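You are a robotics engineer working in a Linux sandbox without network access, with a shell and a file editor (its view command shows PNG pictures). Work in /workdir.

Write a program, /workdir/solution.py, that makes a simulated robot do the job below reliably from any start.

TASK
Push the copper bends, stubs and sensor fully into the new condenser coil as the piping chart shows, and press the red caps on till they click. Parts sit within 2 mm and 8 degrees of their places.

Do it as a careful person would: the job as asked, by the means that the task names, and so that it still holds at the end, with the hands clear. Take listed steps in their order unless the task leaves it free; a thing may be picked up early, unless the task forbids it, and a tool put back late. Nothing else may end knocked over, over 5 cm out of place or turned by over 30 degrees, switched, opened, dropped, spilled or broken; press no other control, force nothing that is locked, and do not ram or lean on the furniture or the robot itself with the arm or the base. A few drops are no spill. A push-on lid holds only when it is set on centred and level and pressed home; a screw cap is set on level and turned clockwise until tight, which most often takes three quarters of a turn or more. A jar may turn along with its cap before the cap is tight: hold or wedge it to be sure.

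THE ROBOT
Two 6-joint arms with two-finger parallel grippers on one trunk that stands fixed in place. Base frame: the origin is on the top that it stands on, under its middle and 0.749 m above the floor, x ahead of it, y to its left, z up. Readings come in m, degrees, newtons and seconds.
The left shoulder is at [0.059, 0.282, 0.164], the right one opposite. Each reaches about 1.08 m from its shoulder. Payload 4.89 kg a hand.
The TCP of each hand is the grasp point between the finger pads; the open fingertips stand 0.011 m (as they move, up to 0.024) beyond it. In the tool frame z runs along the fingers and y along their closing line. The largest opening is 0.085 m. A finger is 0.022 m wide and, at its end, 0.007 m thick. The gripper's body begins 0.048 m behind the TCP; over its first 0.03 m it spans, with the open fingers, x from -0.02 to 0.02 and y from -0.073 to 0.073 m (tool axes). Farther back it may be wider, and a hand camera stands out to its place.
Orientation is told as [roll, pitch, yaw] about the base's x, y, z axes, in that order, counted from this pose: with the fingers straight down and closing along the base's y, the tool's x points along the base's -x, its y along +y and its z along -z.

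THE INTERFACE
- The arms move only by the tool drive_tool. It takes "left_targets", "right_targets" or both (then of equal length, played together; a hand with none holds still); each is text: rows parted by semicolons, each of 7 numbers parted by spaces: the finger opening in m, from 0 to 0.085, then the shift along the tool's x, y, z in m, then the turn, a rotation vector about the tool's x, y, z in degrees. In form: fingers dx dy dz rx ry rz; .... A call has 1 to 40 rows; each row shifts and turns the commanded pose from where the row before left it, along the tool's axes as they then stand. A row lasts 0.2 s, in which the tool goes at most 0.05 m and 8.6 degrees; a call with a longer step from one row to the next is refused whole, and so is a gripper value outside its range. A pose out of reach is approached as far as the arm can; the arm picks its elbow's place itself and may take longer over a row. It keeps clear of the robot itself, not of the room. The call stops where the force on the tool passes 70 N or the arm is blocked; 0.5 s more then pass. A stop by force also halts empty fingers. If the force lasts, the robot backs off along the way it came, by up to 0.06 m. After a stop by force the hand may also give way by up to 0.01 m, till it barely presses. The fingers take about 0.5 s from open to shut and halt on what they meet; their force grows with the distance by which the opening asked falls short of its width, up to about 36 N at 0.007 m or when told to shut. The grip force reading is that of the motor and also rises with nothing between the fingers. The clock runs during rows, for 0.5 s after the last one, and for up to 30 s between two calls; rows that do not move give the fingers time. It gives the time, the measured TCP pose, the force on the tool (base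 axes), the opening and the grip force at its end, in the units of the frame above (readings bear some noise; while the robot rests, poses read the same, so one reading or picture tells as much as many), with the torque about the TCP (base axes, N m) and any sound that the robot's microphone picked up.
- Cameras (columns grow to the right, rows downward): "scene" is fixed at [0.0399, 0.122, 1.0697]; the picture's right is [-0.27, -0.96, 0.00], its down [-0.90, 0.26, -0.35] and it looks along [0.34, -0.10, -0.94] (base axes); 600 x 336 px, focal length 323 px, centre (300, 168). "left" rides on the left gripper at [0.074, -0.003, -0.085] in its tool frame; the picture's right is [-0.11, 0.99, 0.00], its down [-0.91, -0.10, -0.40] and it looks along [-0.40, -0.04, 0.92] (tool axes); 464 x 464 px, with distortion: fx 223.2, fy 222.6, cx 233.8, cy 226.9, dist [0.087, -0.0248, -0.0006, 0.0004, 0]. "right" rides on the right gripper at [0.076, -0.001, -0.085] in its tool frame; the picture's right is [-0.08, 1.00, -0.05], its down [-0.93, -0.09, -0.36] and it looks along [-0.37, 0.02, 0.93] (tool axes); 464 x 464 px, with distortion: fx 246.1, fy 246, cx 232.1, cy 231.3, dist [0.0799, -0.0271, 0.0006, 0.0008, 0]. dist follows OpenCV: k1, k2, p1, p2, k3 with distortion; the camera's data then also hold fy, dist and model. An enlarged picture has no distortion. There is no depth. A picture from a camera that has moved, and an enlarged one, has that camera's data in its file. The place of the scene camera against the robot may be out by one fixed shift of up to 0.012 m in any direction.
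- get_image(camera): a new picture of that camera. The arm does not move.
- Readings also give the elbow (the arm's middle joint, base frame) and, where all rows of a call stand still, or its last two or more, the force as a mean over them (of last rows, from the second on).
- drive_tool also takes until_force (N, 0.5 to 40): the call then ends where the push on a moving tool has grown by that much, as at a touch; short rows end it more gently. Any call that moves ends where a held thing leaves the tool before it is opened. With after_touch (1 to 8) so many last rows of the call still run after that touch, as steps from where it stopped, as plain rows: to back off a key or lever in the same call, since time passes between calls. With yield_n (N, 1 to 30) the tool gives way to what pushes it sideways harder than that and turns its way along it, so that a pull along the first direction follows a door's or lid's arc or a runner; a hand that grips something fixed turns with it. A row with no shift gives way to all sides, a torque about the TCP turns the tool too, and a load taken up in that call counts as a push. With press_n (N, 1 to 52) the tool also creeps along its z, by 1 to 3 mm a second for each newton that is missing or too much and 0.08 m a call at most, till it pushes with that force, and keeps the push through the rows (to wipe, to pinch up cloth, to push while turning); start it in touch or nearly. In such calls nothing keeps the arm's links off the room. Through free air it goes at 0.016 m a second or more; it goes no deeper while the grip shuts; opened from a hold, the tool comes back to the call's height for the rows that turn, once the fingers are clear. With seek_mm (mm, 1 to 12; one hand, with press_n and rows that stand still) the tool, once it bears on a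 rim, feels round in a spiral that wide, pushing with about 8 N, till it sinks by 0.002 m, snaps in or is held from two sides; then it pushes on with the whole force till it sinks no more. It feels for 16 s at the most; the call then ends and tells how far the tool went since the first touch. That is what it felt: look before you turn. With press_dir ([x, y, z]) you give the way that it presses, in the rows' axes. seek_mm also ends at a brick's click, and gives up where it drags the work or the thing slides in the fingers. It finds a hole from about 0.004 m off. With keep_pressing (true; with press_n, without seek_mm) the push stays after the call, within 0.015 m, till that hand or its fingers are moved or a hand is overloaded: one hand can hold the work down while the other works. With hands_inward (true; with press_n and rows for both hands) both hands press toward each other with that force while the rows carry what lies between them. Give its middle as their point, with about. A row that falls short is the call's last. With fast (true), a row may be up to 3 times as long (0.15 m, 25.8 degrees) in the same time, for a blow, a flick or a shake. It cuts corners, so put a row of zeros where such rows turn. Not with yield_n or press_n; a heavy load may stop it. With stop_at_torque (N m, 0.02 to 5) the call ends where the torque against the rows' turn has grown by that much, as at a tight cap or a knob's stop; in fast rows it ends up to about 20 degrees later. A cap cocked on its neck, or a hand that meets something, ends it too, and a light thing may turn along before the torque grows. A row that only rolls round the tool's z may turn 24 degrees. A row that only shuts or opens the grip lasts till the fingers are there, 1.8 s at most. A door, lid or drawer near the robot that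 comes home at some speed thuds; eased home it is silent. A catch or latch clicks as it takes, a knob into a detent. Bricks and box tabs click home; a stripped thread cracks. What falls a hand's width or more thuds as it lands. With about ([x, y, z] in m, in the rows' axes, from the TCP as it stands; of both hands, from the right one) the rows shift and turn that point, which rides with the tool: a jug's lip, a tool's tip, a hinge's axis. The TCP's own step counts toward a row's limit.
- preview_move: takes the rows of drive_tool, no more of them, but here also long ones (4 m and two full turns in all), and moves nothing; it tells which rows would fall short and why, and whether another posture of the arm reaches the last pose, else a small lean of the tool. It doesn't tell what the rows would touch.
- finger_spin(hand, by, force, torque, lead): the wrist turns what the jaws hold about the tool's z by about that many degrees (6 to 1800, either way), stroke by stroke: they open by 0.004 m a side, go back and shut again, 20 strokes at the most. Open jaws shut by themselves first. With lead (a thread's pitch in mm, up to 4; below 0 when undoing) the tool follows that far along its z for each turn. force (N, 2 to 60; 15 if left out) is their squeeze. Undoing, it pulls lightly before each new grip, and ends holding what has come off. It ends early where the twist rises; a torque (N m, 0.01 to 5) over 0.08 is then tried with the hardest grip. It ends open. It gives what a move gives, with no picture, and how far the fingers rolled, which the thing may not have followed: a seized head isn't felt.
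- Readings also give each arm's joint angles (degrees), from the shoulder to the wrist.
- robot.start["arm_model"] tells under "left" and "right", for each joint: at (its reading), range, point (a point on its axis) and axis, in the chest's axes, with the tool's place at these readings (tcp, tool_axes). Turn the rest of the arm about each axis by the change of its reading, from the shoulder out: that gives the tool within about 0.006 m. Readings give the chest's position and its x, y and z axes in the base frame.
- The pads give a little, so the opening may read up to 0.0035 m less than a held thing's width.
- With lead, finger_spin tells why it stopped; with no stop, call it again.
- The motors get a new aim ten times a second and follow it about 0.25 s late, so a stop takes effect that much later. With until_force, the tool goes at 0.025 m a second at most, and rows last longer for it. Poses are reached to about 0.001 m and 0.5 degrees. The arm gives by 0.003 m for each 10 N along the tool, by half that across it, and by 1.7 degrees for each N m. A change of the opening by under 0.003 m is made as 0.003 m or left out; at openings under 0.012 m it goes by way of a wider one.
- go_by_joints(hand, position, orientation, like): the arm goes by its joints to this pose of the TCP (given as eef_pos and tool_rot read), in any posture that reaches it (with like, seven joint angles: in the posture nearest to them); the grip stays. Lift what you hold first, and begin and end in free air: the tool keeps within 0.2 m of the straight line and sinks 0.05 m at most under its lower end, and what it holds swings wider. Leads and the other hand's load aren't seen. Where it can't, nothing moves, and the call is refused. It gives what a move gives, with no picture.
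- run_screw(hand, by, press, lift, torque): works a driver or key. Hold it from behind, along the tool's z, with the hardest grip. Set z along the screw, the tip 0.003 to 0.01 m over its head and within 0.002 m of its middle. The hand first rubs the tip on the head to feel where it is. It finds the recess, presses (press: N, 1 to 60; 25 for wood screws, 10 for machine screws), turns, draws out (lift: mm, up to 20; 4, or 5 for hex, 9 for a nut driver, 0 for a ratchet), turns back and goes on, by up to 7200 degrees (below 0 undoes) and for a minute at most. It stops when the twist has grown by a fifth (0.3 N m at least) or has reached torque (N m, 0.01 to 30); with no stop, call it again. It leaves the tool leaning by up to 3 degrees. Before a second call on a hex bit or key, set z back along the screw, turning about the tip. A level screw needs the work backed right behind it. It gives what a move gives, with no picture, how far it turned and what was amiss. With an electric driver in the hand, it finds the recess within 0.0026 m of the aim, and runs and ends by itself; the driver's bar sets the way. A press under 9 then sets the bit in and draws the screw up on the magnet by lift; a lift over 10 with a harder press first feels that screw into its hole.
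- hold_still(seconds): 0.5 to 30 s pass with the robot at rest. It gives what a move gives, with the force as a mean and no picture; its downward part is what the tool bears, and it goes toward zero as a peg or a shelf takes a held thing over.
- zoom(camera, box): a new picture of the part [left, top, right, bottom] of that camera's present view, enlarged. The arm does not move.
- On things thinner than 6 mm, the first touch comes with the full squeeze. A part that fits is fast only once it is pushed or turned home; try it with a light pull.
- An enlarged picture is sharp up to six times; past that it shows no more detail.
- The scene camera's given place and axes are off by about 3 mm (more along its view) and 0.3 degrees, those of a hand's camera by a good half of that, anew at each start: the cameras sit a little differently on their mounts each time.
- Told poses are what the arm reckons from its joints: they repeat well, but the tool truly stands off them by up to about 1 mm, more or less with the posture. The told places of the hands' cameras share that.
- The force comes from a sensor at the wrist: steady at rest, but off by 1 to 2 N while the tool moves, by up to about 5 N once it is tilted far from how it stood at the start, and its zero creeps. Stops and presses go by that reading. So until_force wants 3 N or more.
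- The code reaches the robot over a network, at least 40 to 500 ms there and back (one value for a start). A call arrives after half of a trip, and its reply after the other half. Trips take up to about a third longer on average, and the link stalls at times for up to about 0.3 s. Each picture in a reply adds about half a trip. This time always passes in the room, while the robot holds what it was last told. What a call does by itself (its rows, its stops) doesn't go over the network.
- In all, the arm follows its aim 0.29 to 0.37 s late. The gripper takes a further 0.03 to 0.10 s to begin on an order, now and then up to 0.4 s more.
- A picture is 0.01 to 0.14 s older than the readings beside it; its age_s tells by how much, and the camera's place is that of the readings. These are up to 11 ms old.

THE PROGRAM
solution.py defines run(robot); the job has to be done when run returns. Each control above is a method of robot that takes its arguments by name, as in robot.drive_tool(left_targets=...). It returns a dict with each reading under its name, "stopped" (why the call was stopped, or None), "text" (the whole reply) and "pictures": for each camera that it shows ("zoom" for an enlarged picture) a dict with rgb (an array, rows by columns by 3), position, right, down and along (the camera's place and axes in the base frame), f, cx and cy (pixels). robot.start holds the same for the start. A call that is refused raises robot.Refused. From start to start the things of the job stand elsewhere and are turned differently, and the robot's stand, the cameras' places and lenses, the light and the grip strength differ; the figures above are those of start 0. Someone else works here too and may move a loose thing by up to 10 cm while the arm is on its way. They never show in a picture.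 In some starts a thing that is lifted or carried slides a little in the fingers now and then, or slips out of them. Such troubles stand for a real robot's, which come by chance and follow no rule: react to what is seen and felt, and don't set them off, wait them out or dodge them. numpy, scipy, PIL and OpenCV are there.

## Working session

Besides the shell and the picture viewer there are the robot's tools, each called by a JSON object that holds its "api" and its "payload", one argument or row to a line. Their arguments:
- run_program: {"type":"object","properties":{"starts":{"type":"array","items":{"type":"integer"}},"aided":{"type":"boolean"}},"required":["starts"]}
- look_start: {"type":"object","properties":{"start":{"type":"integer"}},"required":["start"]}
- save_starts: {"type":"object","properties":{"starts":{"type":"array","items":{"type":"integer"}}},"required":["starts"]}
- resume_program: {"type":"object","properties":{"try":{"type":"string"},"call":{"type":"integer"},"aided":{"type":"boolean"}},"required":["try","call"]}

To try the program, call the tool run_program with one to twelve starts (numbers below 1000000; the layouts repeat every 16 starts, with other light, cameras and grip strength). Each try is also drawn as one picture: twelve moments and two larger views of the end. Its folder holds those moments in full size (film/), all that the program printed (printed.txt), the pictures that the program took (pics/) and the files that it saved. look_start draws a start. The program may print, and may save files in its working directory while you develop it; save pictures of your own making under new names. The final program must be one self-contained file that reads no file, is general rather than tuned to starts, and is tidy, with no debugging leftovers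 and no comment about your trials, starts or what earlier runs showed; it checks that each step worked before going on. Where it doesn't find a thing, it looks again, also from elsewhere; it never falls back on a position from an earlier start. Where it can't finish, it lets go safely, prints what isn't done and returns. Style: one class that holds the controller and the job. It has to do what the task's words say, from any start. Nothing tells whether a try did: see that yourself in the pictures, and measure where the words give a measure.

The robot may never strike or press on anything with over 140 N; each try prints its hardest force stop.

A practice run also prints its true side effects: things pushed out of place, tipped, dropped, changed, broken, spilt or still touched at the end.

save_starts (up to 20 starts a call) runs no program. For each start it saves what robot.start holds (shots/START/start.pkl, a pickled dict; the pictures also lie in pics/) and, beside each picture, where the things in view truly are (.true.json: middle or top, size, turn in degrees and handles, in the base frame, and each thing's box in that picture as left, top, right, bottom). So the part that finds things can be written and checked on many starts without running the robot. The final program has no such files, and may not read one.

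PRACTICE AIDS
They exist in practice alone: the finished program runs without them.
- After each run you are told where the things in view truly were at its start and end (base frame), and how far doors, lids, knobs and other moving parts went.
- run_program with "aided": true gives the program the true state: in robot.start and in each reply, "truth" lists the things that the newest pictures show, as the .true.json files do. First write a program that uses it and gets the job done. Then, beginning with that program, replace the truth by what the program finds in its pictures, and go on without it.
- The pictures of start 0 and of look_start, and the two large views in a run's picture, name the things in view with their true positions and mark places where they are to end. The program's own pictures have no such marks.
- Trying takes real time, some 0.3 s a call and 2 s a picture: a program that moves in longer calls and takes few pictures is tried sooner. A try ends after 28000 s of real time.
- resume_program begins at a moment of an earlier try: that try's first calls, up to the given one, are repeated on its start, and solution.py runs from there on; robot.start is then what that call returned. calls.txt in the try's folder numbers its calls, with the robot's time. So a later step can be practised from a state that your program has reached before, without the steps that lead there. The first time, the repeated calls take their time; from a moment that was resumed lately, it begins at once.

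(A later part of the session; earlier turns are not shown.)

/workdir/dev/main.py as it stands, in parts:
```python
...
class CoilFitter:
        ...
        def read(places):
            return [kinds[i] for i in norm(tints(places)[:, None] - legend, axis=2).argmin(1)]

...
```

```bash
cd /workdir; python3 - <<'E'
import glob,re,numpy as np,collections
N=collections.defaultdict(list)
for f in sorted(glob.glob('runs/0*/log.txt')):
    if int(f[5:8])<17: continue
    prev='';k=0;feel=''
    for l in open(f):
        if l.startswith('  insert'): lab=l.split('tooltilt')[0][9:]; tt=l.split()[-5]
        if l.startswith('  feel'): feel=l.strip()
        if l.startswith('  press short'):
            k+=1; N[lab].append('limit' in prev)
            if 'limit' in prev: print(f[5:-8],k,lab,'tilt',tt,re.search(r'call \d+',prev)[0],re.search(r'row \d+',prev)[0],re.search(r'at \d+ N',prev)[0],l.strip()[12:60],feel)
        if 'NOTE' not in l: prev=l
print({k:(sum(v),len(v)) for k,v in N.items()})
E
```

```text
017_start30 6 front 8-back 7  tilt 1 call 240 row 8 at 70 N right from [-0.1  0.1  0.1] to [-3.  -2.9 -0.2]  feel [ 0.4 -0.   0.4] [0.0, -0.3, 0.2]
017_start32 1 front 1-back 1  tilt 7 call 111 row 2 at 70 N left from [-0.3 -0.3 -0. ] to [-1.7  1.5 -0.1] [ feel [ 0.8 -0.3 -0.5] [3.1, -1.0, 0.6]
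017_start36 2 front 4-back 4  tilt 15 call 127 row 5 at 70 N left from [-0.2 -0.1 -0.3] to [-0.8  0.6 -0.3] [ feel [ 0.1 -0.3 -0.4] [0.7, -0.3, 0.9]
017_start42 8 front 4-back 4  tilt 15 call 340 row 3 at 70 N left from [-0.2 -0.3 -0.1] to [-1.5  1.7 -0.3] [ feel [0.5 0.  0.1] [0.4, 0.1, 0.2]
018_start44 5 front 8-back 7  tilt 30 call 219 row 5 at 70 N right from [-0.2  0.6 -0.1] to [-2.4 -1.  -0.6]  feel [1.  0.  0.8] [-0.3, 0.9, 2.0]
018_start46 6 front 8-back 7  tilt 0 call 245 row 4 at 70 N right from [-0.   0.4 -0.3] to [-1.7 -1.7 -0.6]  feel [ 0.1 -0.4  0.4] [-0.4, 0.3, 1.5]
018_start53 4 front 8-back 7  tilt 30 call 192 row 5 at 70 N right from [ 0.1  0.1 -0.1] to [ 0.2 -0.5 -0.2]  feel [1.  0.2 0.2] [0.4, -1.1, 1.1]
018_start58 7 front 6-back 5  tilt 0 call 320 row 4 at 70 N right from [ 0.8  0.3 -0.1] to [-0.7 -1.3 -0.3]  feel [-0.1 -0.5  0.8] [0.1, -0.2, 1.1]
021_start68 2 front 4-back 4  tilt 19 call 135 row 5 at 70 N left from [ 0.5 -0.1 -0.3] to [-0.1  0.7 -0.5] [ feel [ 0.1 -0.1 -1. ] [1.0, 0.5, 1.4]
027_start75 6 front 6-back 5  tilt 1 call 255 row 4 at 90 N right from [-0.2  0.2 -0.5] to [-2.1 -1.4 -0.4]  feel [ 0.1 -0.4  0. ] [0.0, -1.0, 1.7]
027_start92 5 front 8-back 7  tilt 30 call 221 row 2 at 72 N right from [-0.1  1.  -0.2] to [-2.  -1.4 -0.4]  feel [ 0.3 -0.   0.1] [-1.2, 1.0, 0.9]
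030_start100 1 front 1-back 1  tilt 0 call 102 row 5 at 74 N left from [ 0.4 -1.  -0.1] to [-1.9  1.  -0.4] [ feel [-0.1 -0.   0.1] [-0.5, 0.7, 0.3]
030_start103 1 front 1-back 1  tilt 1 call 143 row 9 at 79 N left from [ 0.2 -0.7 -0.5] to [-1.8  1.9 -0.4] [ feel [ 0.6 -0.2  0.6] [-0.7, -0.5, 0.4]
030_start104 7 front 8-back 7  tilt 0 call 278 row 7 at 70 N right from [-0.5 -0.  -0.1] to [-1.8 -1.3 -0.5]  feel [0.4 0.3 0.1] [-0.1, 1.4, -0.2]
030_start105 5 front 8-back 7  tilt 15 call 250 row 8 at 70 N right from [ 0.4 -0.5 -0.4] to [-2.4 -1.6 -0.5]  feel [ 0.4  0.3 -0.2] [0.8, 0.3, 1.2]
035_start100 1 front 1-back 1  tilt 0 call 106 row 6 at 70 N left from [ 0.3 -0.2 -0.2] to [-2.7  1.7 -0.3] [ feel [0.4 0.1 0.1] [-0.4, 0.5, 0.5]
035_start114 1 front 1-back 1  tilt 0 call 102 row 7 at 73 N left from [ 0.6 -0.7  0.1] to [-1.   0.8 -0.1] [ feel [-0.1  0.4  0.4] [0.0, -0.6, 1.7]
035_start75 1 front 12-back 12  tilt 1 call 109 row 7 at 70 N right from [ 0.6 -0.3 -0.3] to [-1.5 -0.1 -0.5]  feel [-0.7 -0.5 -0.1] [-0.1, -0.6, 0.6]
{'front 1-back 1 ': (5, 58), 'front 2-front 3 ': (0, 58), 'front 4-back 4 ': (3, 59), 'back 10-back 11 ': (0, 56), 'front 9-back 9 ': (0, 57), 'front 8-back 7 ': (7, 57), 'front 6-back 5 ': (2, 58), 'front 12-back 12 ': (1, 54)}
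```

```bash
cd /workdir && awk 'length>110' dev/main.py | wc -l && cp dev/main.py solution.py && cmp dev/main.py dev/main_v14.py; wc -l solution.py; python3 -c "import ast;ast.parse(open('solution.py').read())"; grep -n "open(\|truth\|imwrite\|np.save\|pickle" solution.py; ls runs | tail -5
```

```text
0
1862 solution.py
035_start100
035_start103
035_start111
035_start114
035_start75
```

{"api": "run_program", "payload": {
  "starts": [119,120,121,122,123,124,125,126,127,128,129,130]
}}

```text
start 119: the program ran to its end; ended at 1150 s after 624 calls; force stops 0; side effects: none; picture: runs/036_start119/film.png
truly, at the start (base frame, m): short return bend middle [0.306, 0.325, 0.016], turned 92.0 degrees; short return bend middle [0.554, 0.252, 0.016], turned -22.0 degrees; short return bend middle [0.246, 0.168, 0.016], turned 103.0 degrees; short return bend middle [0.25, -0.021, 0.016], turned 36.0 degrees; short return bend middle [0.272, -0.513, 0.016], turned -47.0 degrees; short return bend middle [0.409, -0.196, 0.004], turned -47.0 degrees; short return bend middle [0.419, -0.298, 0.016], turned -13.0 degrees; short return bend middle [0.499, -0.454, 0.016], turned 145.0 degrees; tall crossover bend middle [0.403, 0.209, 0.031], turned -94.0 degrees; necked liquid stub middle [0.454, 0.071, 0.019], turned -156.0 degrees; collared gas stub middle [0.248, 0.041, 0.022], turned -107.0 degrees; tall crossover bend middle [0.364, -0.4, 0.031], turned -94.0 degrees; necked liquid stub middle [0.422, -0.129, 0.019], turned 55.0 degrees; collared gas stub middle [0.254, -0.207, 0.022], turned 167.0 degrees; blue coil sensor middle [0.43, -0.013, 0.018], turned 110.0 degrees; red dust cap middle [0.484, 0.116, 0.006], turned -25.0 degrees
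truly, at the end (base frame, m): short return bend middle [0.351, 0.071, 0.099], turned 146.0 degrees; short return bend middle [0.336, 0.035, 0.099], turned 86.0 degrees; short return bend middle [0.345, -0.018, 0.099], turned 146.0 degrees; short return bend middle [0.33, -0.256, 0.099], turned -34.0 degrees; short return bend middle [0.336, -0.167, 0.099], turned -34.0 degrees; short return bend middle [0.343, -0.063, 0.099], turned -154.0 degrees; short return bend middle [0.339, -0.123, 0.099], turned 26.0 degrees; short return bend middle [0.345, -0.22, 0.099], turned -94.0 degrees; tall crossover bend middle [0.346, -0.018, 0.107], turned -124.0 degrees; necked liquid stub middle [0.354, -0.086, 0.102], turned -131.0 degrees; tall crossover bend middle [0.336, -0.167, 0.107], turned -124.0 degrees; necked liquid stub middle [0.327, -0.099, 0.102], turned 7.0 degrees; collared gas stub middle [0.32, -0.218, 0.105], turned 165.0 degrees; blue coil sensor middle [0.3, -0.091, 0.088], turned 169.0 degrees; red dust cap middle [0.362, 0.033, 0.126], turned -13.0 degrees; red dust cap middle [0.32, -0.218, 0.126], turned 121.0 degrees
All parts are pressed home.

start 120: the program ran to its end; ended at 1240 s after 664 calls; force stops 0; side effects: none; picture: runs/036_start120/film.png
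truly, at the start (base frame, m): short return bend middle [0.603, 0.191, 0.018], turned 136.0 degrees; short return bend middle [0.438, -0.114, 0.018], turned -90.0 degrees; short return bend middle [0.518, 0.232, 0.018], turned 101.0 degrees; short return bend middle [0.246, 0.286, 0.018], turned -105.0 degrees; short return bend middle [0.276, -0.482, 0.018], turned -87.0 degrees; short return bend middle [0.323, -0.477, 0.018], turned -35.0 degrees; short return bend middle [0.498, -0.395, 0.018], turned -130.0 degrees; short return bend middle [0.409, -0.483, 0.018], turned 66.0 degrees; tall crossover bend middle [0.405, 0.241, 0.034], turned -93.0 degrees; necked liquid stub middle [0.433, -0.045, 0.021], turned -62.0 degrees; collared gas stub middle [0.471, -0.141, 0.024], turned -110.0 degrees; tall crossover bend middle [0.371, -0.368, 0.034], turned -93.0 degrees; necked liquid stub middle [0.479, -0.243, 0.021], turned -125.0 degrees; collared gas stub middle [0.418, -0.226, 0.024], turned -65.0 degrees; red dust cap middle [0.571, 0.309, 0.008], turned -55.0 degrees; red dust cap middle [0.439, 0.017, 0.008], turned -71.0 degrees
truly, at the end (base frame, m): short return bend middle [0.348, 0.018, 0.105], turned 147.0 degrees; short return bend middle [0.334, -0.233, 0.105], turned -33.0 degrees; short return bend middle [0.338, 0.073, 0.105], turned -93.0 degrees; short return bend middle [0.354, 0.111, 0.105], turned 147.0 degrees; short return bend middle [0.34, -0.139, 0.105], turned -33.0 degrees; short return bend middle [0.346, -0.03, 0.105], turned 27.0 degrees; short return bend middle [0.342, -0.092, 0.105], turned -153.0 degrees; short return bend middle [0.35, -0.195, 0.105], turned 87.0 degrees; tall crossover bend middle [0.348, 0.017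, 0.113], turned -123.0 degrees; necked liquid stub middle [0.358, -0.054, 0.108], turned -37.0 degrees; tall crossover bend middle [0.34, -0.139, 0.113], turned -123.0 degrees; necked liquid stub middle [0.33, -0.068, 0.108], turned -174.0 degrees; blue coil sensor middle [0.302, -0.059, 0.093], turned 52.0 degrees; red dust cap middle [0.365, 0.071, 0.133], turned -59.0 degrees; red dust cap middle [0.323, -0.193, 0.133], turned 139.0 degrees; brown test plug middle [0.375, 0.653, 0.006], turned 116.0 degrees
Setback: the short bend has slipped
Setback: the left hand has no clear way
All parts are pressed home.

start 121: the program ran to its end; ended at 1036 s after 579 calls; force stops 1, the hardest at 70 N; side effects: none; picture: runs/036_start121/film.png
truly, at the start (base frame, m): short return bend middle [0.469, -0.039, 0.015], turned -47.0 degrees; short return bend middle [0.66, 0.095, 0.015], turned 73.0 degrees; short return bend middle [0.205, -0.071, 0.015], turned 167.0 degrees; short return bend middle [0.307, 0.266, 0.015], turned -135.0 degrees; short return bend middle [0.456, -0.253, 0.015], turned -35.0 degrees; short return bend middle [0.482, -0.311, 0.015], turned -10.0 degrees; short return bend middle [0.323, -0.557, 0.015], turned -3.0 degrees; short return bend middle [0.244, -0.293, 0.015], turned -158.0 degrees; tall crossover bend middle [0.415, 0.155, 0.031], turned -93.0 degrees; necked liquid stub middle [0.468, 0.223, 0.018], turned 7.0 degrees; collared gas stub middle [0.504, -0.112, 0.021], turned -179.0 degrees; tall crossover bend middle [0.381, -0.454, 0.031], turned -93.0 degrees; necked liquid stub middle [0.454, -0.178, 0.018], turned -93.0 degrees; collared gas stub middle [0.33, -0.448, 0.029], turned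 -17.0 degrees; blue coil sensor middle [0.413, -0.137, 0.017], turned 176.0 degrees; red dust cap middle [0.447, -0.099, 0.005], turned -128.0 degrees
truly, at the end (base frame, m): short return bend middle [0.348, -0.017, 0.1], turned 87.0 degrees; short return bend middle [0.345, -0.315, 0.1], turned -33.0 degrees; short return bend middle [0.359, -0.071, 0.1], turned 147.0 degrees; short return bend middle [0.364, 0.021, 0.1], turned 147.0 degrees; short return bend middle [0.356, -0.116, 0.1], turned 27.0 degrees; short return bend middle [0.35, -0.223, 0.1], turned -33.0 degrees; short return bend middle [0.361, -0.277, 0.1], turned 87.0 degrees; short return bend middle [0.353, -0.177, 0.1], turned -153.0 degrees; tall crossover bend middle [0.359, -0.07, 0.108], turned -123.0 degrees; necked liquid stub middle [0.368, -0.14, 0.103], turned -56.0 degrees; tall crossover bend middle [0.35, -0.223, 0.108], turned -123.0 degrees; necked liquid stub middle [0.341, -0.154, 0.103], turned -124.0 degrees; collared gas stub middle [0.334, -0.276, 0.106], turned -16.0 degrees; blue coil sensor middle [0.313, -0.145, 0.088], turned 176.0 degrees; red dust cap middle [0.334, -0.276, 0.127], turned 92.0 degrees; red dust cap middle [0.375, -0.018, 0.127], turned -179.0 degrees
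All parts are pressed home.

start 122: the program ran to its end; ended at 1606 s after 802 calls; force stops 0; side effects: none; picture: runs/036_start122/film.png
truly, at the start (base frame, m): short return bend middle [0.451, 0.28, 0.014], turned 93.0 degrees; short return bend middle [0.508, 0.159, 0.014], turned -53.0 degrees; short return bend middle [0.35, 0.272, 0.014], turned -65.0 degrees; short return bend middle [0.422, -0.036, 0.014], turned -13.0 degrees; short return bend middle [0.228, -0.192, 0.014], turned -154.0 degrees; short return bend middle [0.455, -0.209, 0.014], turned -118.0 degrees; short return bend middle [0.385, -0.295, 0.001], turned 84.0 degrees; tall crossover bend middle [0.394, 0.162, 0.03], turned -94.0 degrees; necked liquid stub middle [0.414, 0.256, 0.017], turned -122.0 degrees; collared gas stub middle [0.465, 0.03, 0.02], turned -80.0 degrees; tall crossover bend middle [0.348, -0.453, 0.03], turned -94.0 degrees; necked liquid stub middle [0.427, -0.28, 0.017], turned 42.0 degrees; blue coil sensor middle [0.225, -0.042, 0.016], turned 146.0 degrees; red dust cap middle [0.221, -0.271, 0.004], turned 121.0 degrees; red dust cap middle [0.443, -0.14, 0.004], turned -54.0 degrees; piping chart middle [0.582, -0.109, 0.128], turned -93.0 degrees
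truly, at the end (base frame, m): short return bend middle [0.332, -0.068, 0.099], turned 146.0 degrees; short return bend middle [0.323, -0.014, 0.099], turned 86.0 degrees; short return bend middle [0.339, 0.024, 0.099], turned -34.0 degrees; short return bend middle [0.314, -0.314, 0.099], turned 146.0 degrees; short return bend middle [0.33, -0.277, 0.099], turned -94.0 degrees; short return bend middle [0.324, -0.176, 0.099], turned -154.0 degrees; short return bend middle [0.329, -0.115, 0.099], turned 26.0 degrees; short return bend middle [0.321, -0.222, 0.099], turned -34.0 degrees; tall crossover bend middle [0.332, -0.069, 0.107], turned 56.0 degrees; necked liquid stub middle [0.34, -0.138, 0.103], turned 14.0 degrees; collared gas stub middle [0.349, -0.016, 0.106], turned -88.0 degrees; tall crossover bend middle [0.321, -0.222, 0.107], turned -124.0 degrees; necked liquid stub middle [0.313, -0.152, 0.103], turned -24.0 degrees; collared gas stub middle [0.303, -0.274, 0.106], turned 16.0 degrees; blue coil sensor middle [0.285, -0.143, 0.088], turned 138.0 degrees; red dust cap middle [0.349, -0.016, 0.127], turned 179.0 degrees
Setback: the short bend has slipped
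Setback: the tall bend has slipped
Setback: what looked like a necked stub is none on a closer look
Setback: the cap at front 11 does not go home
All parts are pressed home.

start 123: the program ran to its end; ended at 1371 s after 579 calls; force stops 0; side effects: none; picture: runs/036_start123/film.png
truly, at the start (base frame, m): short return bend middle [0.342, 0.142, 0.012], turned -9.0 degrees; short return bend middle [0.248, 0.151, 0.012], turned 155.0 degrees; short return bend middle [0.525, 0.02, 0.012], turned -163.0 degrees; short return bend middle [0.405, -0.197, 0.012], turned -6.0 degrees; short return bend middle [0.28, -0.729, 0.012], turned 39.0 degrees; short return bend middle [0.455, -0.404, 0.012], turned -104.0 degrees; short return bend middle [0.211, -0.334, 0.012], turned 104.0 degrees; short return bend middle [0.32, -0.507, 0.012], turned 155.0 degrees; tall crossover bend middle [0.383, 0.017, 0.028], turned -96.0 degrees; necked liquid stub middle [0.437, -0.101, 0.015], turned -61.0 degrees; collared gas stub middle [0.396, -0.245, 0.018], turned -148.0 degrees; tall crossover bend middle [0.324, -0.59, 0.028], turned -96.0 degrees; necked liquid stub middle [0.168, -0.672, 0.015], turned -171.0 degrees; collared gas stub middle [0.464, -0.578, 0.018], turned -30.0 degrees; blue coil sensor middle [0.386, -0.353, 0.014], turned -62.0 degrees; red dust cap middle [0.236, -0.148, 0.002], turned -50.0 degrees
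truly, at the end (base frame, m): short return bend middle [0.326, -0.111, 0.099], turned -36.0 degrees; short return bend middle [0.309, -0.149, 0.099], turned -96.0 degrees; short return bend middle [0.292, -0.454, 0.099], turned 144.0 degrees; short return bend middle [0.312, -0.251, 0.099], turned -156.0 degrees; short return bend middle [0.301, -0.36, 0.099], turned -36.0 degrees; short return bend middle [0.306, -0.314, 0.099], turned -156.0 degrees; short return bend middle [0.317, -0.204, 0.099], turned 144.0 degrees; short return bend middle [0.31, -0.416, 0.099], turned 84.0 degrees; tall crossover bend middle [0.317, -0.205, 0.107], turned -126.0 degrees; necked liquid stub middle [0.295, -0.289, 0.102], turned -39.0 degrees; collared gas stub middle [0.336, -0.151, 0.105], turned 163.0 degrees; tall crossover bend middle [0.301, -0.361, 0.107], turned -126.0 degrees; necked liquid stub middle [0.323, -0.276, 0.102], turned -177.0 degrees; collared gas stub middle [0.283, -0.414, 0.105], turned -37.0 degrees; blue coil sensor middle [0.267, -0.279, 0.087], turned -114.0 degrees; red dust cap middle [0.336, -0.151, 0.127], turned -25.0 degrees
All parts are pressed home.

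start 124: the program ran to its end; ended at 1190 s after 576 calls; force stops 1, the hardest at 70 N; side effects: none; picture: runs/036_start124/film.png
truly, at the start (base frame, m): short return bend middle [0.248, 0.199, 0.009], turned -19.0 degrees; short return bend middle [0.315, 0.347, 0.009], turned 81.0 degrees; short return bend middle [0.255, 0.024, 0.009], turned -62.0 degrees; short return bend middle [0.415, -0.037, 0.009], turned -131.0 degrees; short return bend middle [0.237, -0.188, 0.009], turned 12.0 degrees; short return bend middle [0.212, -0.47, 0.009], turned 151.0 degrees; short return bend middle [0.203, -0.348, 0.009], turned -109.0 degrees; short return bend middle [0.389, -0.452, 0.009], turned 14.0 degrees; tall crossover bend middle [0.402, 0.235, 0.025], turned -94.0 degrees; necked liquid stub middle [0.346, 0.187, 0.02], turned 145.0 degrees; tall crossover bend middle [0.36, -0.374, 0.025], turned -94.0 degrees; necked liquid stub middle [0.479, -0.303, 0.013], turned -103.0 degrees; collared gas stub middle [0.43, -0.258, 0.016], turned 112.0 degrees; blue coil sensor middle [0.417, 0.08, 0.011], turned 62.0 degrees; red dust cap middle [0.453, -0.1, 0.0], turned 22.0 degrees; red dust cap middle [0.435, -0.209, 0.0], turned -177.0 degrees
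truly, at the end (base frame, m): short return bend middle [0.333, 0.063, 0.093], turned 86.0 degrees; short return bend middle [0.349, 0.1, 0.093], turned -34.0 degrees; short return bend middle [0.343, 0.009, 0.093], turned -34.0 degrees; short return bend middle [0.327, -0.232, 0.093], turned 146.0 degrees; short return bend middle [0.339, -0.036, 0.093], turned 26.0 degrees; short return bend middle [0.335, -0.096, 0.093], turned -154.0 degrees; short return bend middle [0.332, -0.142, 0.093], turned 146.0 degrees; short return bend middle [0.342, -0.196, 0.093], turned 86.0 degrees; tall crossover bend middle [0.343, 0.009, 0.102], turned -124.0 degrees; necked liquid stub middle [0.351, -0.06, 0.097], turned 77.0 degrees; tall crossover bend middle [0.332, -0.142, 0.102], turned -124.0 degrees; necked liquid stub middle [0.324, -0.073, 0.097], turned -75.0 degrees; collared gas stub middle [0.316, -0.194, 0.1], turned 106.0 degrees; blue coil sensor middle [0.297, -0.064, 0.082], turned 76.0 degrees; red dust cap middle [0.359, 0.061, 0.121], turned -16.0 degrees; red dust cap middle [0.316, -0.194, 0.121], turned 136.0 degrees
All parts are pressed home.

start 125: the program ran to its end; ended at 1133 s after 605 calls; force stops 0; side effects: none; picture: runs/036_start125/film.png
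truly, at the start (base frame, m): short return bend middle [0.391, 0.364, 0.011], turned 37.0 degrees; short return bend middle [0.555, 0.224, 0.011], turned 68.0 degrees; short return bend middle [0.247, 0.111, -0.002], turned 92.0 degrees; short return bend middle [0.418, -0.03, 0.011], turned -42.0 degrees; short return bend middle [0.429, -0.099, 0.011], turned -66.0 degrees; short return bend middle [0.354, -0.474, 0.011], turned -9.0 degrees; short return bend middle [0.206, -0.314, 0.011], turned 21.0 degrees; short return bend middle [0.226, -0.136, 0.011], turned -30.0 degrees; tall crossover bend middle [0.355, 0.246, 0.027], turned -88.0 degrees; necked liquid stub middle [0.244, 0.048, 0.014], turned -8.0 degrees; collared gas stub middle [0.522, 0.335, 0.017], turned 112.0 degrees; tall crossover bend middle [0.375, -0.364, 0.027], turned -88.0 degrees; necked liquid stub middle [0.419, -0.186, 0.014], turned -90.0 degrees; collared gas stub middle [0.54, -0.457, 0.017], turned -67.0 degrees; blue coil sensor middle [0.406, -0.157, 0.013], turned 74.0 degrees; red dust cap middle [0.43, 0.105, 0.001], turned -154.0 degrees
truly, at the end (base frame, m): short return bend middle [0.318, 0.017, 0.097], turned -28.0 degrees; short return bend middle [0.316, 0.11, 0.097], turned -28.0 degrees; short return bend middle [0.304, 0.071, 0.097], turned -88.0 degrees; short return bend middle [0.326, -0.23, 0.097], turned -28.0 degrees; short return bend middle [0.32, -0.03, 0.097], turned 32.0 degrees; short return bend middle [0.339, -0.192, 0.097], turned -88.0 degrees; short return bend middle [0.323, -0.138, 0.097], turned 152.0 degrees; short return bend middle [0.322, -0.092, 0.097], turned 32.0 degrees; tall crossover bend middle [0.319, 0.017, 0.105],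 turned 62.0 degrees; necked liquid stub middle [0.334, -0.052, 0.1], turned 22.0 degrees; collared gas stub middle [0.33, 0.071, 0.103], turned 81.0 degrees; tall crossover bend middle [0.323, -0.138, 0.105], turned 62.0 degrees; necked liquid stub middle [0.308, -0.069, 0.1], turned -91.0 degrees; collared gas stub middle [0.312, -0.192, 0.103], turned -66.0 degrees; red dust cap middle [0.33, 0.071, 0.124], turned -123.0 degrees; red dust cap middle [0.312, -0.192, 0.126], turned 163.0 degrees
All parts are pressed home.

start 126: the program ran to its end; ended at 1380 s after 668 calls; force stops 1, the hardest at 70 N; side effects: none; picture: runs/036_start126/film.png
truly, at the start (base frame, m): short return bend middle [0.387, 0.22, 0.016], turned 128.0 degrees; short return bend middle [0.115, 0.06, 0.016], turned 5.0 degrees; short return bend middle [0.423, 0.039, 0.016], turned 126.0 degrees; short return bend middle [0.358, -0.019, 0.016], turned -120.0 degrees; short return bend middle [0.398, -0.407, 0.016], turned -80.0 degrees; short return bend middle [0.443, -0.557, 0.016], turned -91.0 degrees; short return bend middle [0.384, -0.093, 0.016], turned 124.0 degrees; short return bend middle [0.289, -0.584, 0.016], turned 19.0 degrees; tall crossover bend middle [0.261, 0.145, 0.032], turned -87.0 degrees; necked liquid stub middle [0.395, 0.109, 0.019], turned -167.0 degrees; collared gas stub middle [0.131, -0.037, 0.022], turned -107.0 degrees; tall crossover bend middle [0.296, -0.464, 0.032], turned -87.0 degrees; necked liquid stub middle [0.329, -0.344, 0.019], turned -6.0 degrees; red dust cap middle [0.335, -0.124, 0.005], turned -26.0 degrees; red dust cap middle [0.341, -0.183, 0.005], turned 14.0 degrees; piping chart middle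 [0.521, -0.203, 0.126], turned -85.0 degrees
truly, at the end (base frame, m): short return bend middle [0.224, 0.01, 0.103], turned 154.0 degrees; short return bend middle [0.213, -0.029, 0.103], turned -87.0 degrees; short return bend middle [0.229, -0.083, 0.103], turned 153.0 degrees; short return bend middle [0.256, -0.294, 0.103], turned 93.0 degrees; short return bend middle [0.232, -0.131, 0.103], turned 34.0 degrees; short return bend middle [0.236, -0.193, 0.103], turned 33.0 degrees; short return bend middle [0.244, -0.334, 0.103], turned -27.0 degrees; short return bend middle [0.239, -0.24, 0.103], turned -27.0 degrees; tall crossover bend middle [0.23, -0.083, 0.111], turned 63.0 degrees; necked liquid stub middle [0.221, -0.17, 0.106], turned 155.0 degrees; collared gas stub middle [0.229, -0.296, 0.109], turned -98.0 degrees; tall crossover bend middle [0.239, -0.24, 0.111], turned -117.0 degrees; necked liquid stub middle [0.247, -0.153, 0.106], turned 15.0 degrees; blue coil sensor middle [0.192, -0.164, 0.091], turned 126.0 degrees; red dust cap middle [0.24, -0.028, 0.131], turned 41.0 degrees; red dust cap middle [0.229, -0.296, 0.131], turned 62.0 degrees
Setback: what looked like a necked stub is none on a closer look
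All parts are pressed home.

start 127: the program ran to its end; ended at 1067 s after 619 calls; force stops 0; side effects: none; picture: runs/036_start127/film.png
truly, at the start (base frame, m): short return bend middle [0.2, 0.138, 0.017], turned 37.0 degrees; short return bend middle [0.459, 0.2, 0.017], turned -146.0 degrees; short return bend middle [0.206, 0.429, 0.017], turned 18.0 degrees; short return bend middle [0.495, 0.267, 0.017], turned -148.0 degrees; short return bend middle [0.308, -0.419, 0.017], turned 37.0 degrees; short return bend middle [0.248, -0.324, 0.017], turned -29.0 degrees; short return bend middle [0.373, -0.423, 0.017], turned 155.0 degrees; short return bend middle [0.563, -0.36, 0.017], turned -179.0 degrees; tall crossover bend middle [0.346, 0.32, 0.033], turned -84.0 degrees; necked liquid stub middle [0.229, 0.211, 0.02], turned 156.0 degrees; collared gas stub middle [0.209, 0.277, 0.023], turned 172.0 degrees; tall crossover bend middle [0.414, -0.286, 0.033], turned -84.0 degrees; necked liquid stub middle [0.445, -0.382, 0.02], turned -38.0 degrees; collared gas stub middle [0.459, -0.037, 0.023], turned -59.0 degrees; blue coil sensor middle [0.491, 0.128, 0.019], turned 26.0 degrees; red dust cap middle [0.252, 0.03, 0.006], turned 109.0 degrees
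truly, at the end (base frame, m): short return bend middle [0.332, 0.043, 0.104], turned 36.0 degrees; short return bend middle [0.327, 0.09, 0.104], turned 156.0 degrees; short return bend middle [0.317, 0.183, 0.104], turned -24.0 degrees; short return bend middle [0.307, 0.143, 0.104], turned 96.0 degrees; short return bend middle [0.344, -0.065, 0.104], turned -24.0 degrees; short return bend middle [0.355, -0.159, 0.104], turned -24.0 degrees; short return bend middle [0.364, -0.119, 0.104], turned 96.0 degrees; short return bend middle [0.339, -0.019, 0.104], turned -144.0 degrees; tall crossover bend middle [0.327, 0.09, 0.112], turned 66.0 degrees; necked liquid stub middle [0.348, 0.022, 0.107], turned 113.0 degrees; collared gas stub middle [0.334, 0.146, 0.11], turned 175.0 degrees; tall crossover bend middle [0.344, -0.066, 0.112], turned 66.0 degrees; necked liquid stub middle [0.323, 0.003, 0.107], turned -1.0 degrees; collared gas stub middle [0.337, -0.121, 0.11], turned -37.0 degrees; blue coil sensor middle [0.294, 0.008, 0.092], turned 30.0 degrees; red dust cap middle [0.334, 0.146, 0.132], turned 134.0 degrees
Setback: the fingers missed the cap
All parts are pressed home.

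start 128: the program ran to its end; ended at 1108 s after 577 calls; force stops 1, the hardest at 70 N; side effects: none; picture: runs/036_start128/film.png
truly, at the start (base frame, m): short return bend middle [0.48, 0.374, 0.01], turned -121.0 degrees; short return bend middle [0.541, 0.283, 0.01], turned 82.0 degrees; short return bend middle [0.208, 0.332, 0.01], turned 121.0 degrees; short return bend middle [0.413, 0.41, 0.01], turned 75.0 degrees; short return bend middle [0.439, -0.16, 0.01], turned -117.0 degrees; short return bend middle [0.436, -0.428, 0.01], turned -75.0 degrees; short return bend middle [0.197, -0.427, 0.01], turned 73.0 degrees; short return bend middle [0.482, -0.335, 0.01], turned 116.0 degrees; tall crossover bend middle [0.374, 0.302, 0.026], turned -93.0 degrees; collared gas stub middle [0.444, 0.158, 0.017], turned -113.0 degrees; tall crossover bend middle [0.353, -0.319, 0.026], turned -92.0 degrees; necked liquid stub middle [0.365, -0.396, 0.014], turned -8.0 degrees; collared gas stub middle [0.343, -0.43, 0.017], turned -91.0 degrees; blue coil sensor middle [0.379, 0.061, 0.012], turned 63.0 degrees; red dust cap middle [0.239, -0.09, 0.0], turned -61.0 degrees; red dust cap middle [0.446, -0.279, 0.0], turned 8.0 degrees
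truly, at the end (base frame, m): short return bend middle [0.325, 0.158, 0.096], turned 148.0 degrees; short return bend middle [0.31, 0.12, 0.096], turned 88.0 degrees; short return bend middle [0.322, 0.065, 0.096], turned 148.0 degrees; short return bend middle [0.32, 0.019, 0.096], turned 28.0 degrees; short return bend middle [0.313, -0.183, 0.096], turned 148.0 degrees; short return bend middle [0.328, -0.145, 0.096], turned 88.0 degrees; short return bend middle [0.316, -0.09, 0.096], turned 148.0 degrees; short return bend middle [0.318, -0.044, 0.096], turned -152.0 degrees; tall crossover bend middle [0.322, 0.065, 0.105], turned -122.0 degrees; collared gas stub middle [0.337, 0.119, 0.103], turned -115.0 degrees; tall crossover bend middle [0.317, -0.09, 0.105], turned -122.0 degrees; red dust cap middle [0.301, -0.144, 0.124], turned -62.0 degrees; red dust cap middle [0.337, 0.119, 0.124], turned 6.0 degrees; black test plug middle [0.39, 0.512, -0.002], turned 100.0 degrees; blue test plug middle [0.281, 0.6, -0.002], turned 52.0 degrees; brown test plug middle [0.363, 0.729, -0.002], turned 54.0 degrees
All parts are pressed home.

start 129: the program ran to its end; ended at 1277 s after 659 calls; force stops 1, the hardest at 75 N; side effects: none; picture: runs/036_start129/film.png
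truly, at the start (base frame, m): short return bend middle [0.618, 0.343, 0.018], turned -126.0 degrees; short return bend middle [0.228, 0.119, 0.018], turned -139.0 degrees; short return bend middle [0.313, 0.387, 0.018], turned -147.0 degrees; short return bend middle [0.214, 0.259, 0.018], turned 117.0 degrees; short return bend middle [0.291, -0.227, 0.018], turned 114.0 degrees; short return bend middle [0.443, -0.431, 0.018], turned -47.0 degrees; short return bend middle [0.584, -0.284, 0.018], turned 115.0 degrees; short return bend middle [0.658, -0.35, 0.018], turned 78.0 degrees; tall crossover bend middle [0.38, 0.276, 0.033], turned -85.0 degrees; necked liquid stub middle [0.431, 0.052, 0.021], turned 1.0 degrees; collared gas stub middle [0.545, 0.274, 0.024], turned 130.0 degrees; tall crossover bend middle [0.431, -0.332, 0.033], turned -85.0 degrees; necked liquid stub middle [0.617, -0.374, 0.021], turned -52.0 degrees; collared gas stub middle [0.464, -0.055, 0.024], turned -107.0 degrees; blue coil sensor middle [0.29, 0.019, 0.02], turned 51.0 degrees; red dust cap middle [0.296, -0.116, 0.008], turned 91.0 degrees
truly, at the end (base frame, m): short return bend middle [0.356, 0.043, 0.101], turned 155.0 degrees; short return bend middle [0.36, -0.002, 0.101], turned -145.0 degrees; short return bend middle [0.349, 0.132, 0.101], turned 155.0 degrees; short return bend middle [0.339, 0.094, 0.101], turned 95.0 degrees; short return bend middle [0.376, -0.195, 0.101], turned 155.0 degrees; short return bend middle [0.386, -0.157, 0.101], turned -85.0 degrees; short return bend middle [0.365, -0.061, 0.101], turned -145.0 degrees; short return bend middle [0.369, -0.106, 0.101], turned -25.0 degrees; tall crossover bend middle [0.356, 0.043,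 0.109], turned 65.0 degrees; necked liquid stub middle [0.375, -0.023, 0.104], turned -94.0 degrees; collared gas stub middle [0.365, 0.096, 0.107], turned 128.0 degrees; tall crossover bend middle [0.369, -0.106, 0.109], turned 65.0 degrees; necked liquid stub middle [0.35, -0.04, 0.104], turned -112.0 degrees; collared gas stub middle [0.36, -0.159, 0.107], turned -102.0 degrees; blue coil sensor middle [0.322, -0.036, 0.09], turned 81.0 degrees; red dust cap middle [0.365, 0.096, 0.128], turned -42.0 degrees
Setback: the necked stub has slipped
Setback: the cap has slipped
All parts are pressed home.

start 130: the program ran to its end; ended at 1361 s after 666 calls; force stops 0; side effects: none; picture: runs/036_start130/film.png
truly, at the start (base frame, m): short return bend middle [0.223, 0.166, 0.015], turned 36.0 degrees; short return bend middle [0.361, 0.354, 0.015], turned -13.0 degrees; short return bend middle [0.409, 0.16, 0.015], turned -44.0 degrees; short return bend middle [0.412, 0.014, 0.019], turned -141.0 degrees; short return bend middle [0.276, 0.025, 0.015], turned 100.0 degrees; short return bend middle [0.592, -0.289, 0.015], turned -74.0 degrees; short return bend middle [0.432, -0.421, 0.015], turned -49.0 degrees; short return bend middle [0.505, -0.163, 0.015], turned 136.0 degrees; tall crossover bend middle [0.384, 0.274, 0.03], turned -87.0 degrees; necked liquid stub middle [0.466, 0.382, 0.018], turned -95.0 degrees; collared gas stub middle [0.467, -0.071, 0.021], turned 51.0 degrees; tall crossover bend middle [0.414, -0.335, 0.03], turned -87.0 degrees; necked liquid stub middle [0.515, -0.045, 0.018], turned -103.0 degrees; collared gas stub middle [0.514, -0.284, 0.021], turned 109.0 degrees; red dust cap middle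 [0.28, 0.369, 0.005], turned -121.0 degrees; red dust cap middle [0.252, -0.309, 0.005], turned -125.0 degrees
truly, at the end (base frame, m): short return bend middle [0.335, 0.097, 0.1], turned -87.0 degrees; short return bend middle [0.347, 0.135, 0.1], turned -27.0 degrees; short return bend middle [0.351, 0.044, 0.1], turned -27.0 degrees; short return bend middle [0.357, -0.063, 0.1], turned -147.0 degrees; short return bend middle [0.354, -0.002, 0.1], turned -147.0 degrees; short return bend middle [0.359, -0.109, 0.1], turned -27.0 degrees; short return bend middle [0.375, -0.162, 0.1], turned -87.0 degrees; short return bend middle [0.364, -0.2, 0.1], turned 153.0 degrees; tall crossover bend middle [0.352, 0.044, 0.108], turned 63.0 degrees; necked liquid stub middle [0.368, -0.024, 0.103], turned 153.0 degrees; collared gas stub middle [0.362, 0.098, 0.106], turned -31.0 degrees; tall crossover bend middle [0.359, -0.109, 0.108], turned 63.0 degrees; necked liquid stub middle [0.342, -0.041, 0.103], turned -158.0 degrees; collared gas stub middle [0.349, -0.163, 0.106], turned 115.0 degrees; blue coil sensor middle [0.314, -0.035, 0.088], turned 151.0 degrees; red dust cap middle [0.362, 0.098, 0.127], turned -99.0 degrees
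Setback: the necked stub has slipped
Setback: the fingers missed the cap
All parts are pressed home.
```

```bash
cd /workdir && ls runs/036_start125 && cat dev/sum.sh && tail -90 runs/036_start125/calls.txt | cut -c1-260
```

```text
calls.txt
film
film.png
pics
printed.txt
solution.py
#!/bin/bash
# sum.sh NNN[_startX] [width] [lines]: one block per try
for d in /workdir/runs/$1*; do echo "== $(basename $d) $(grep -h ^END $d/log.txt) | home $(grep -c '^FINAL.*\[' $d/log.txt)"; grep -h -E "SETBACK|STOP call|FAILED|DRAG|SETDOWN|Error|NOTE" $d/log.txt | grep -v -e "heard: snap'" -e "it sank" -e "heard: thud" | sed -e "s/'handle', 'handle', //" -e "s/  */ /g" -e "s/SETBACK //" -e "s/ t [0-9.]* / /" -e "s/'//g" -e "s/\(INJECTED.*\) \[measure.*/\1/" | cut -c1-${2:-150} | head -${3:-8}; done
516 964.2 s drive_tool
517 968.7 s drive_tool
518 968.8 s zoom
519 972.2 s drive_tool
520 973.6 s drive_tool
521 975.4 s drive_tool
522 977.2 s drive_tool
523 981.9 s drive_tool
524 983.5 s drive_tool
525 983.6 s zoom
526 986.4 s drive_tool
527 986.5 s zoom
528 988.9 s drive_tool
529 990.8 s drive_tool
530 993.3 s drive_tool
531 997.7 s drive_tool
532 999.1 s drive_tool
533 1000.3 s drive_tool
534 1001.7 s drive_tool
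535 1002.7 s drive_tool
536 1005.8 s drive_tool
537 1009.4 s drive_tool
538 1011.6 s drive_tool
539 1013.0 s drive_tool
540 1014.4 s drive_tool
541 1015.4 s drive_tool
542 1016.4 s drive_tool
543 1019.0 s drive_tool
544 1019.1 s zoom
545 1021.0 s drive_tool
546 1021.2 s zoom
547 1024.0 s drive_tool
548 1025.5 s drive_tool
549 1025.6 s zoom
550 1029.0 s drive_tool
551 1030.4 s drive_tool
552 1032.2 s drive_tool
553 1034.3 s drive_tool
554 1034.4 s zoom
555 1037.1 s drive_tool
556 1037.2 s zoom
557 1039.3 s drive_tool
558 1041.2 s drive_tool
559 1044.9 s drive_tool
560 1046.3 s drive_tool
561 1047.5 s drive_tool
562 1048.9 s drive_tool
563 1049.9 s drive_tool
564 1052.1 s drive_tool
565 1055.7 s drive_tool
566 1057.9 s drive_tool
567 1059.1 s drive_tool
568 1060.5 s drive_tool
569 1061.9 s drive_tool
570 1062.9 s drive_tool
571 1063.9 s drive_tool
572 1066.7 s drive_tool
573 1066.8 s zoom
574 1069.4 s drive_tool
575 1069.5 s zoom
576 1072.4 s drive_tool
577 1077.3 s drive_tool
578 1077.4 s zoom
579 1080.8 s drive_tool
580 1082.1 s drive_tool
581 1084.0 s drive_tool
582 1085.8 s drive_tool
583 1090.2 s drive_tool
584 1092.1 s drive_tool
585 1092.2 s zoom
586 1094.9 s drive_tool
587 1095.1 s zoom
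588 1097.3 s drive_tool
589 1099.2 s drive_tool
590 1102.9 s drive_tool
591 1104.2 s drive_tool
592 1105.4 s drive_tool
593 1106.8 s drive_tool
594 1107.9 s drive_tool
595 1110.3 s drive_tool
596 1113.9 s drive_tool
597 1116.0 s drive_tool
598 1117.7 s drive_tool
599 1119.0 s drive_tool
600 1120.4 s drive_tool
601 1121.4 s drive_tool
602 1122.4 s drive_tool
603 1125.2 s drive_tool
604 1129.3 s drive_tool
605 1132.9 s drive_tool
```

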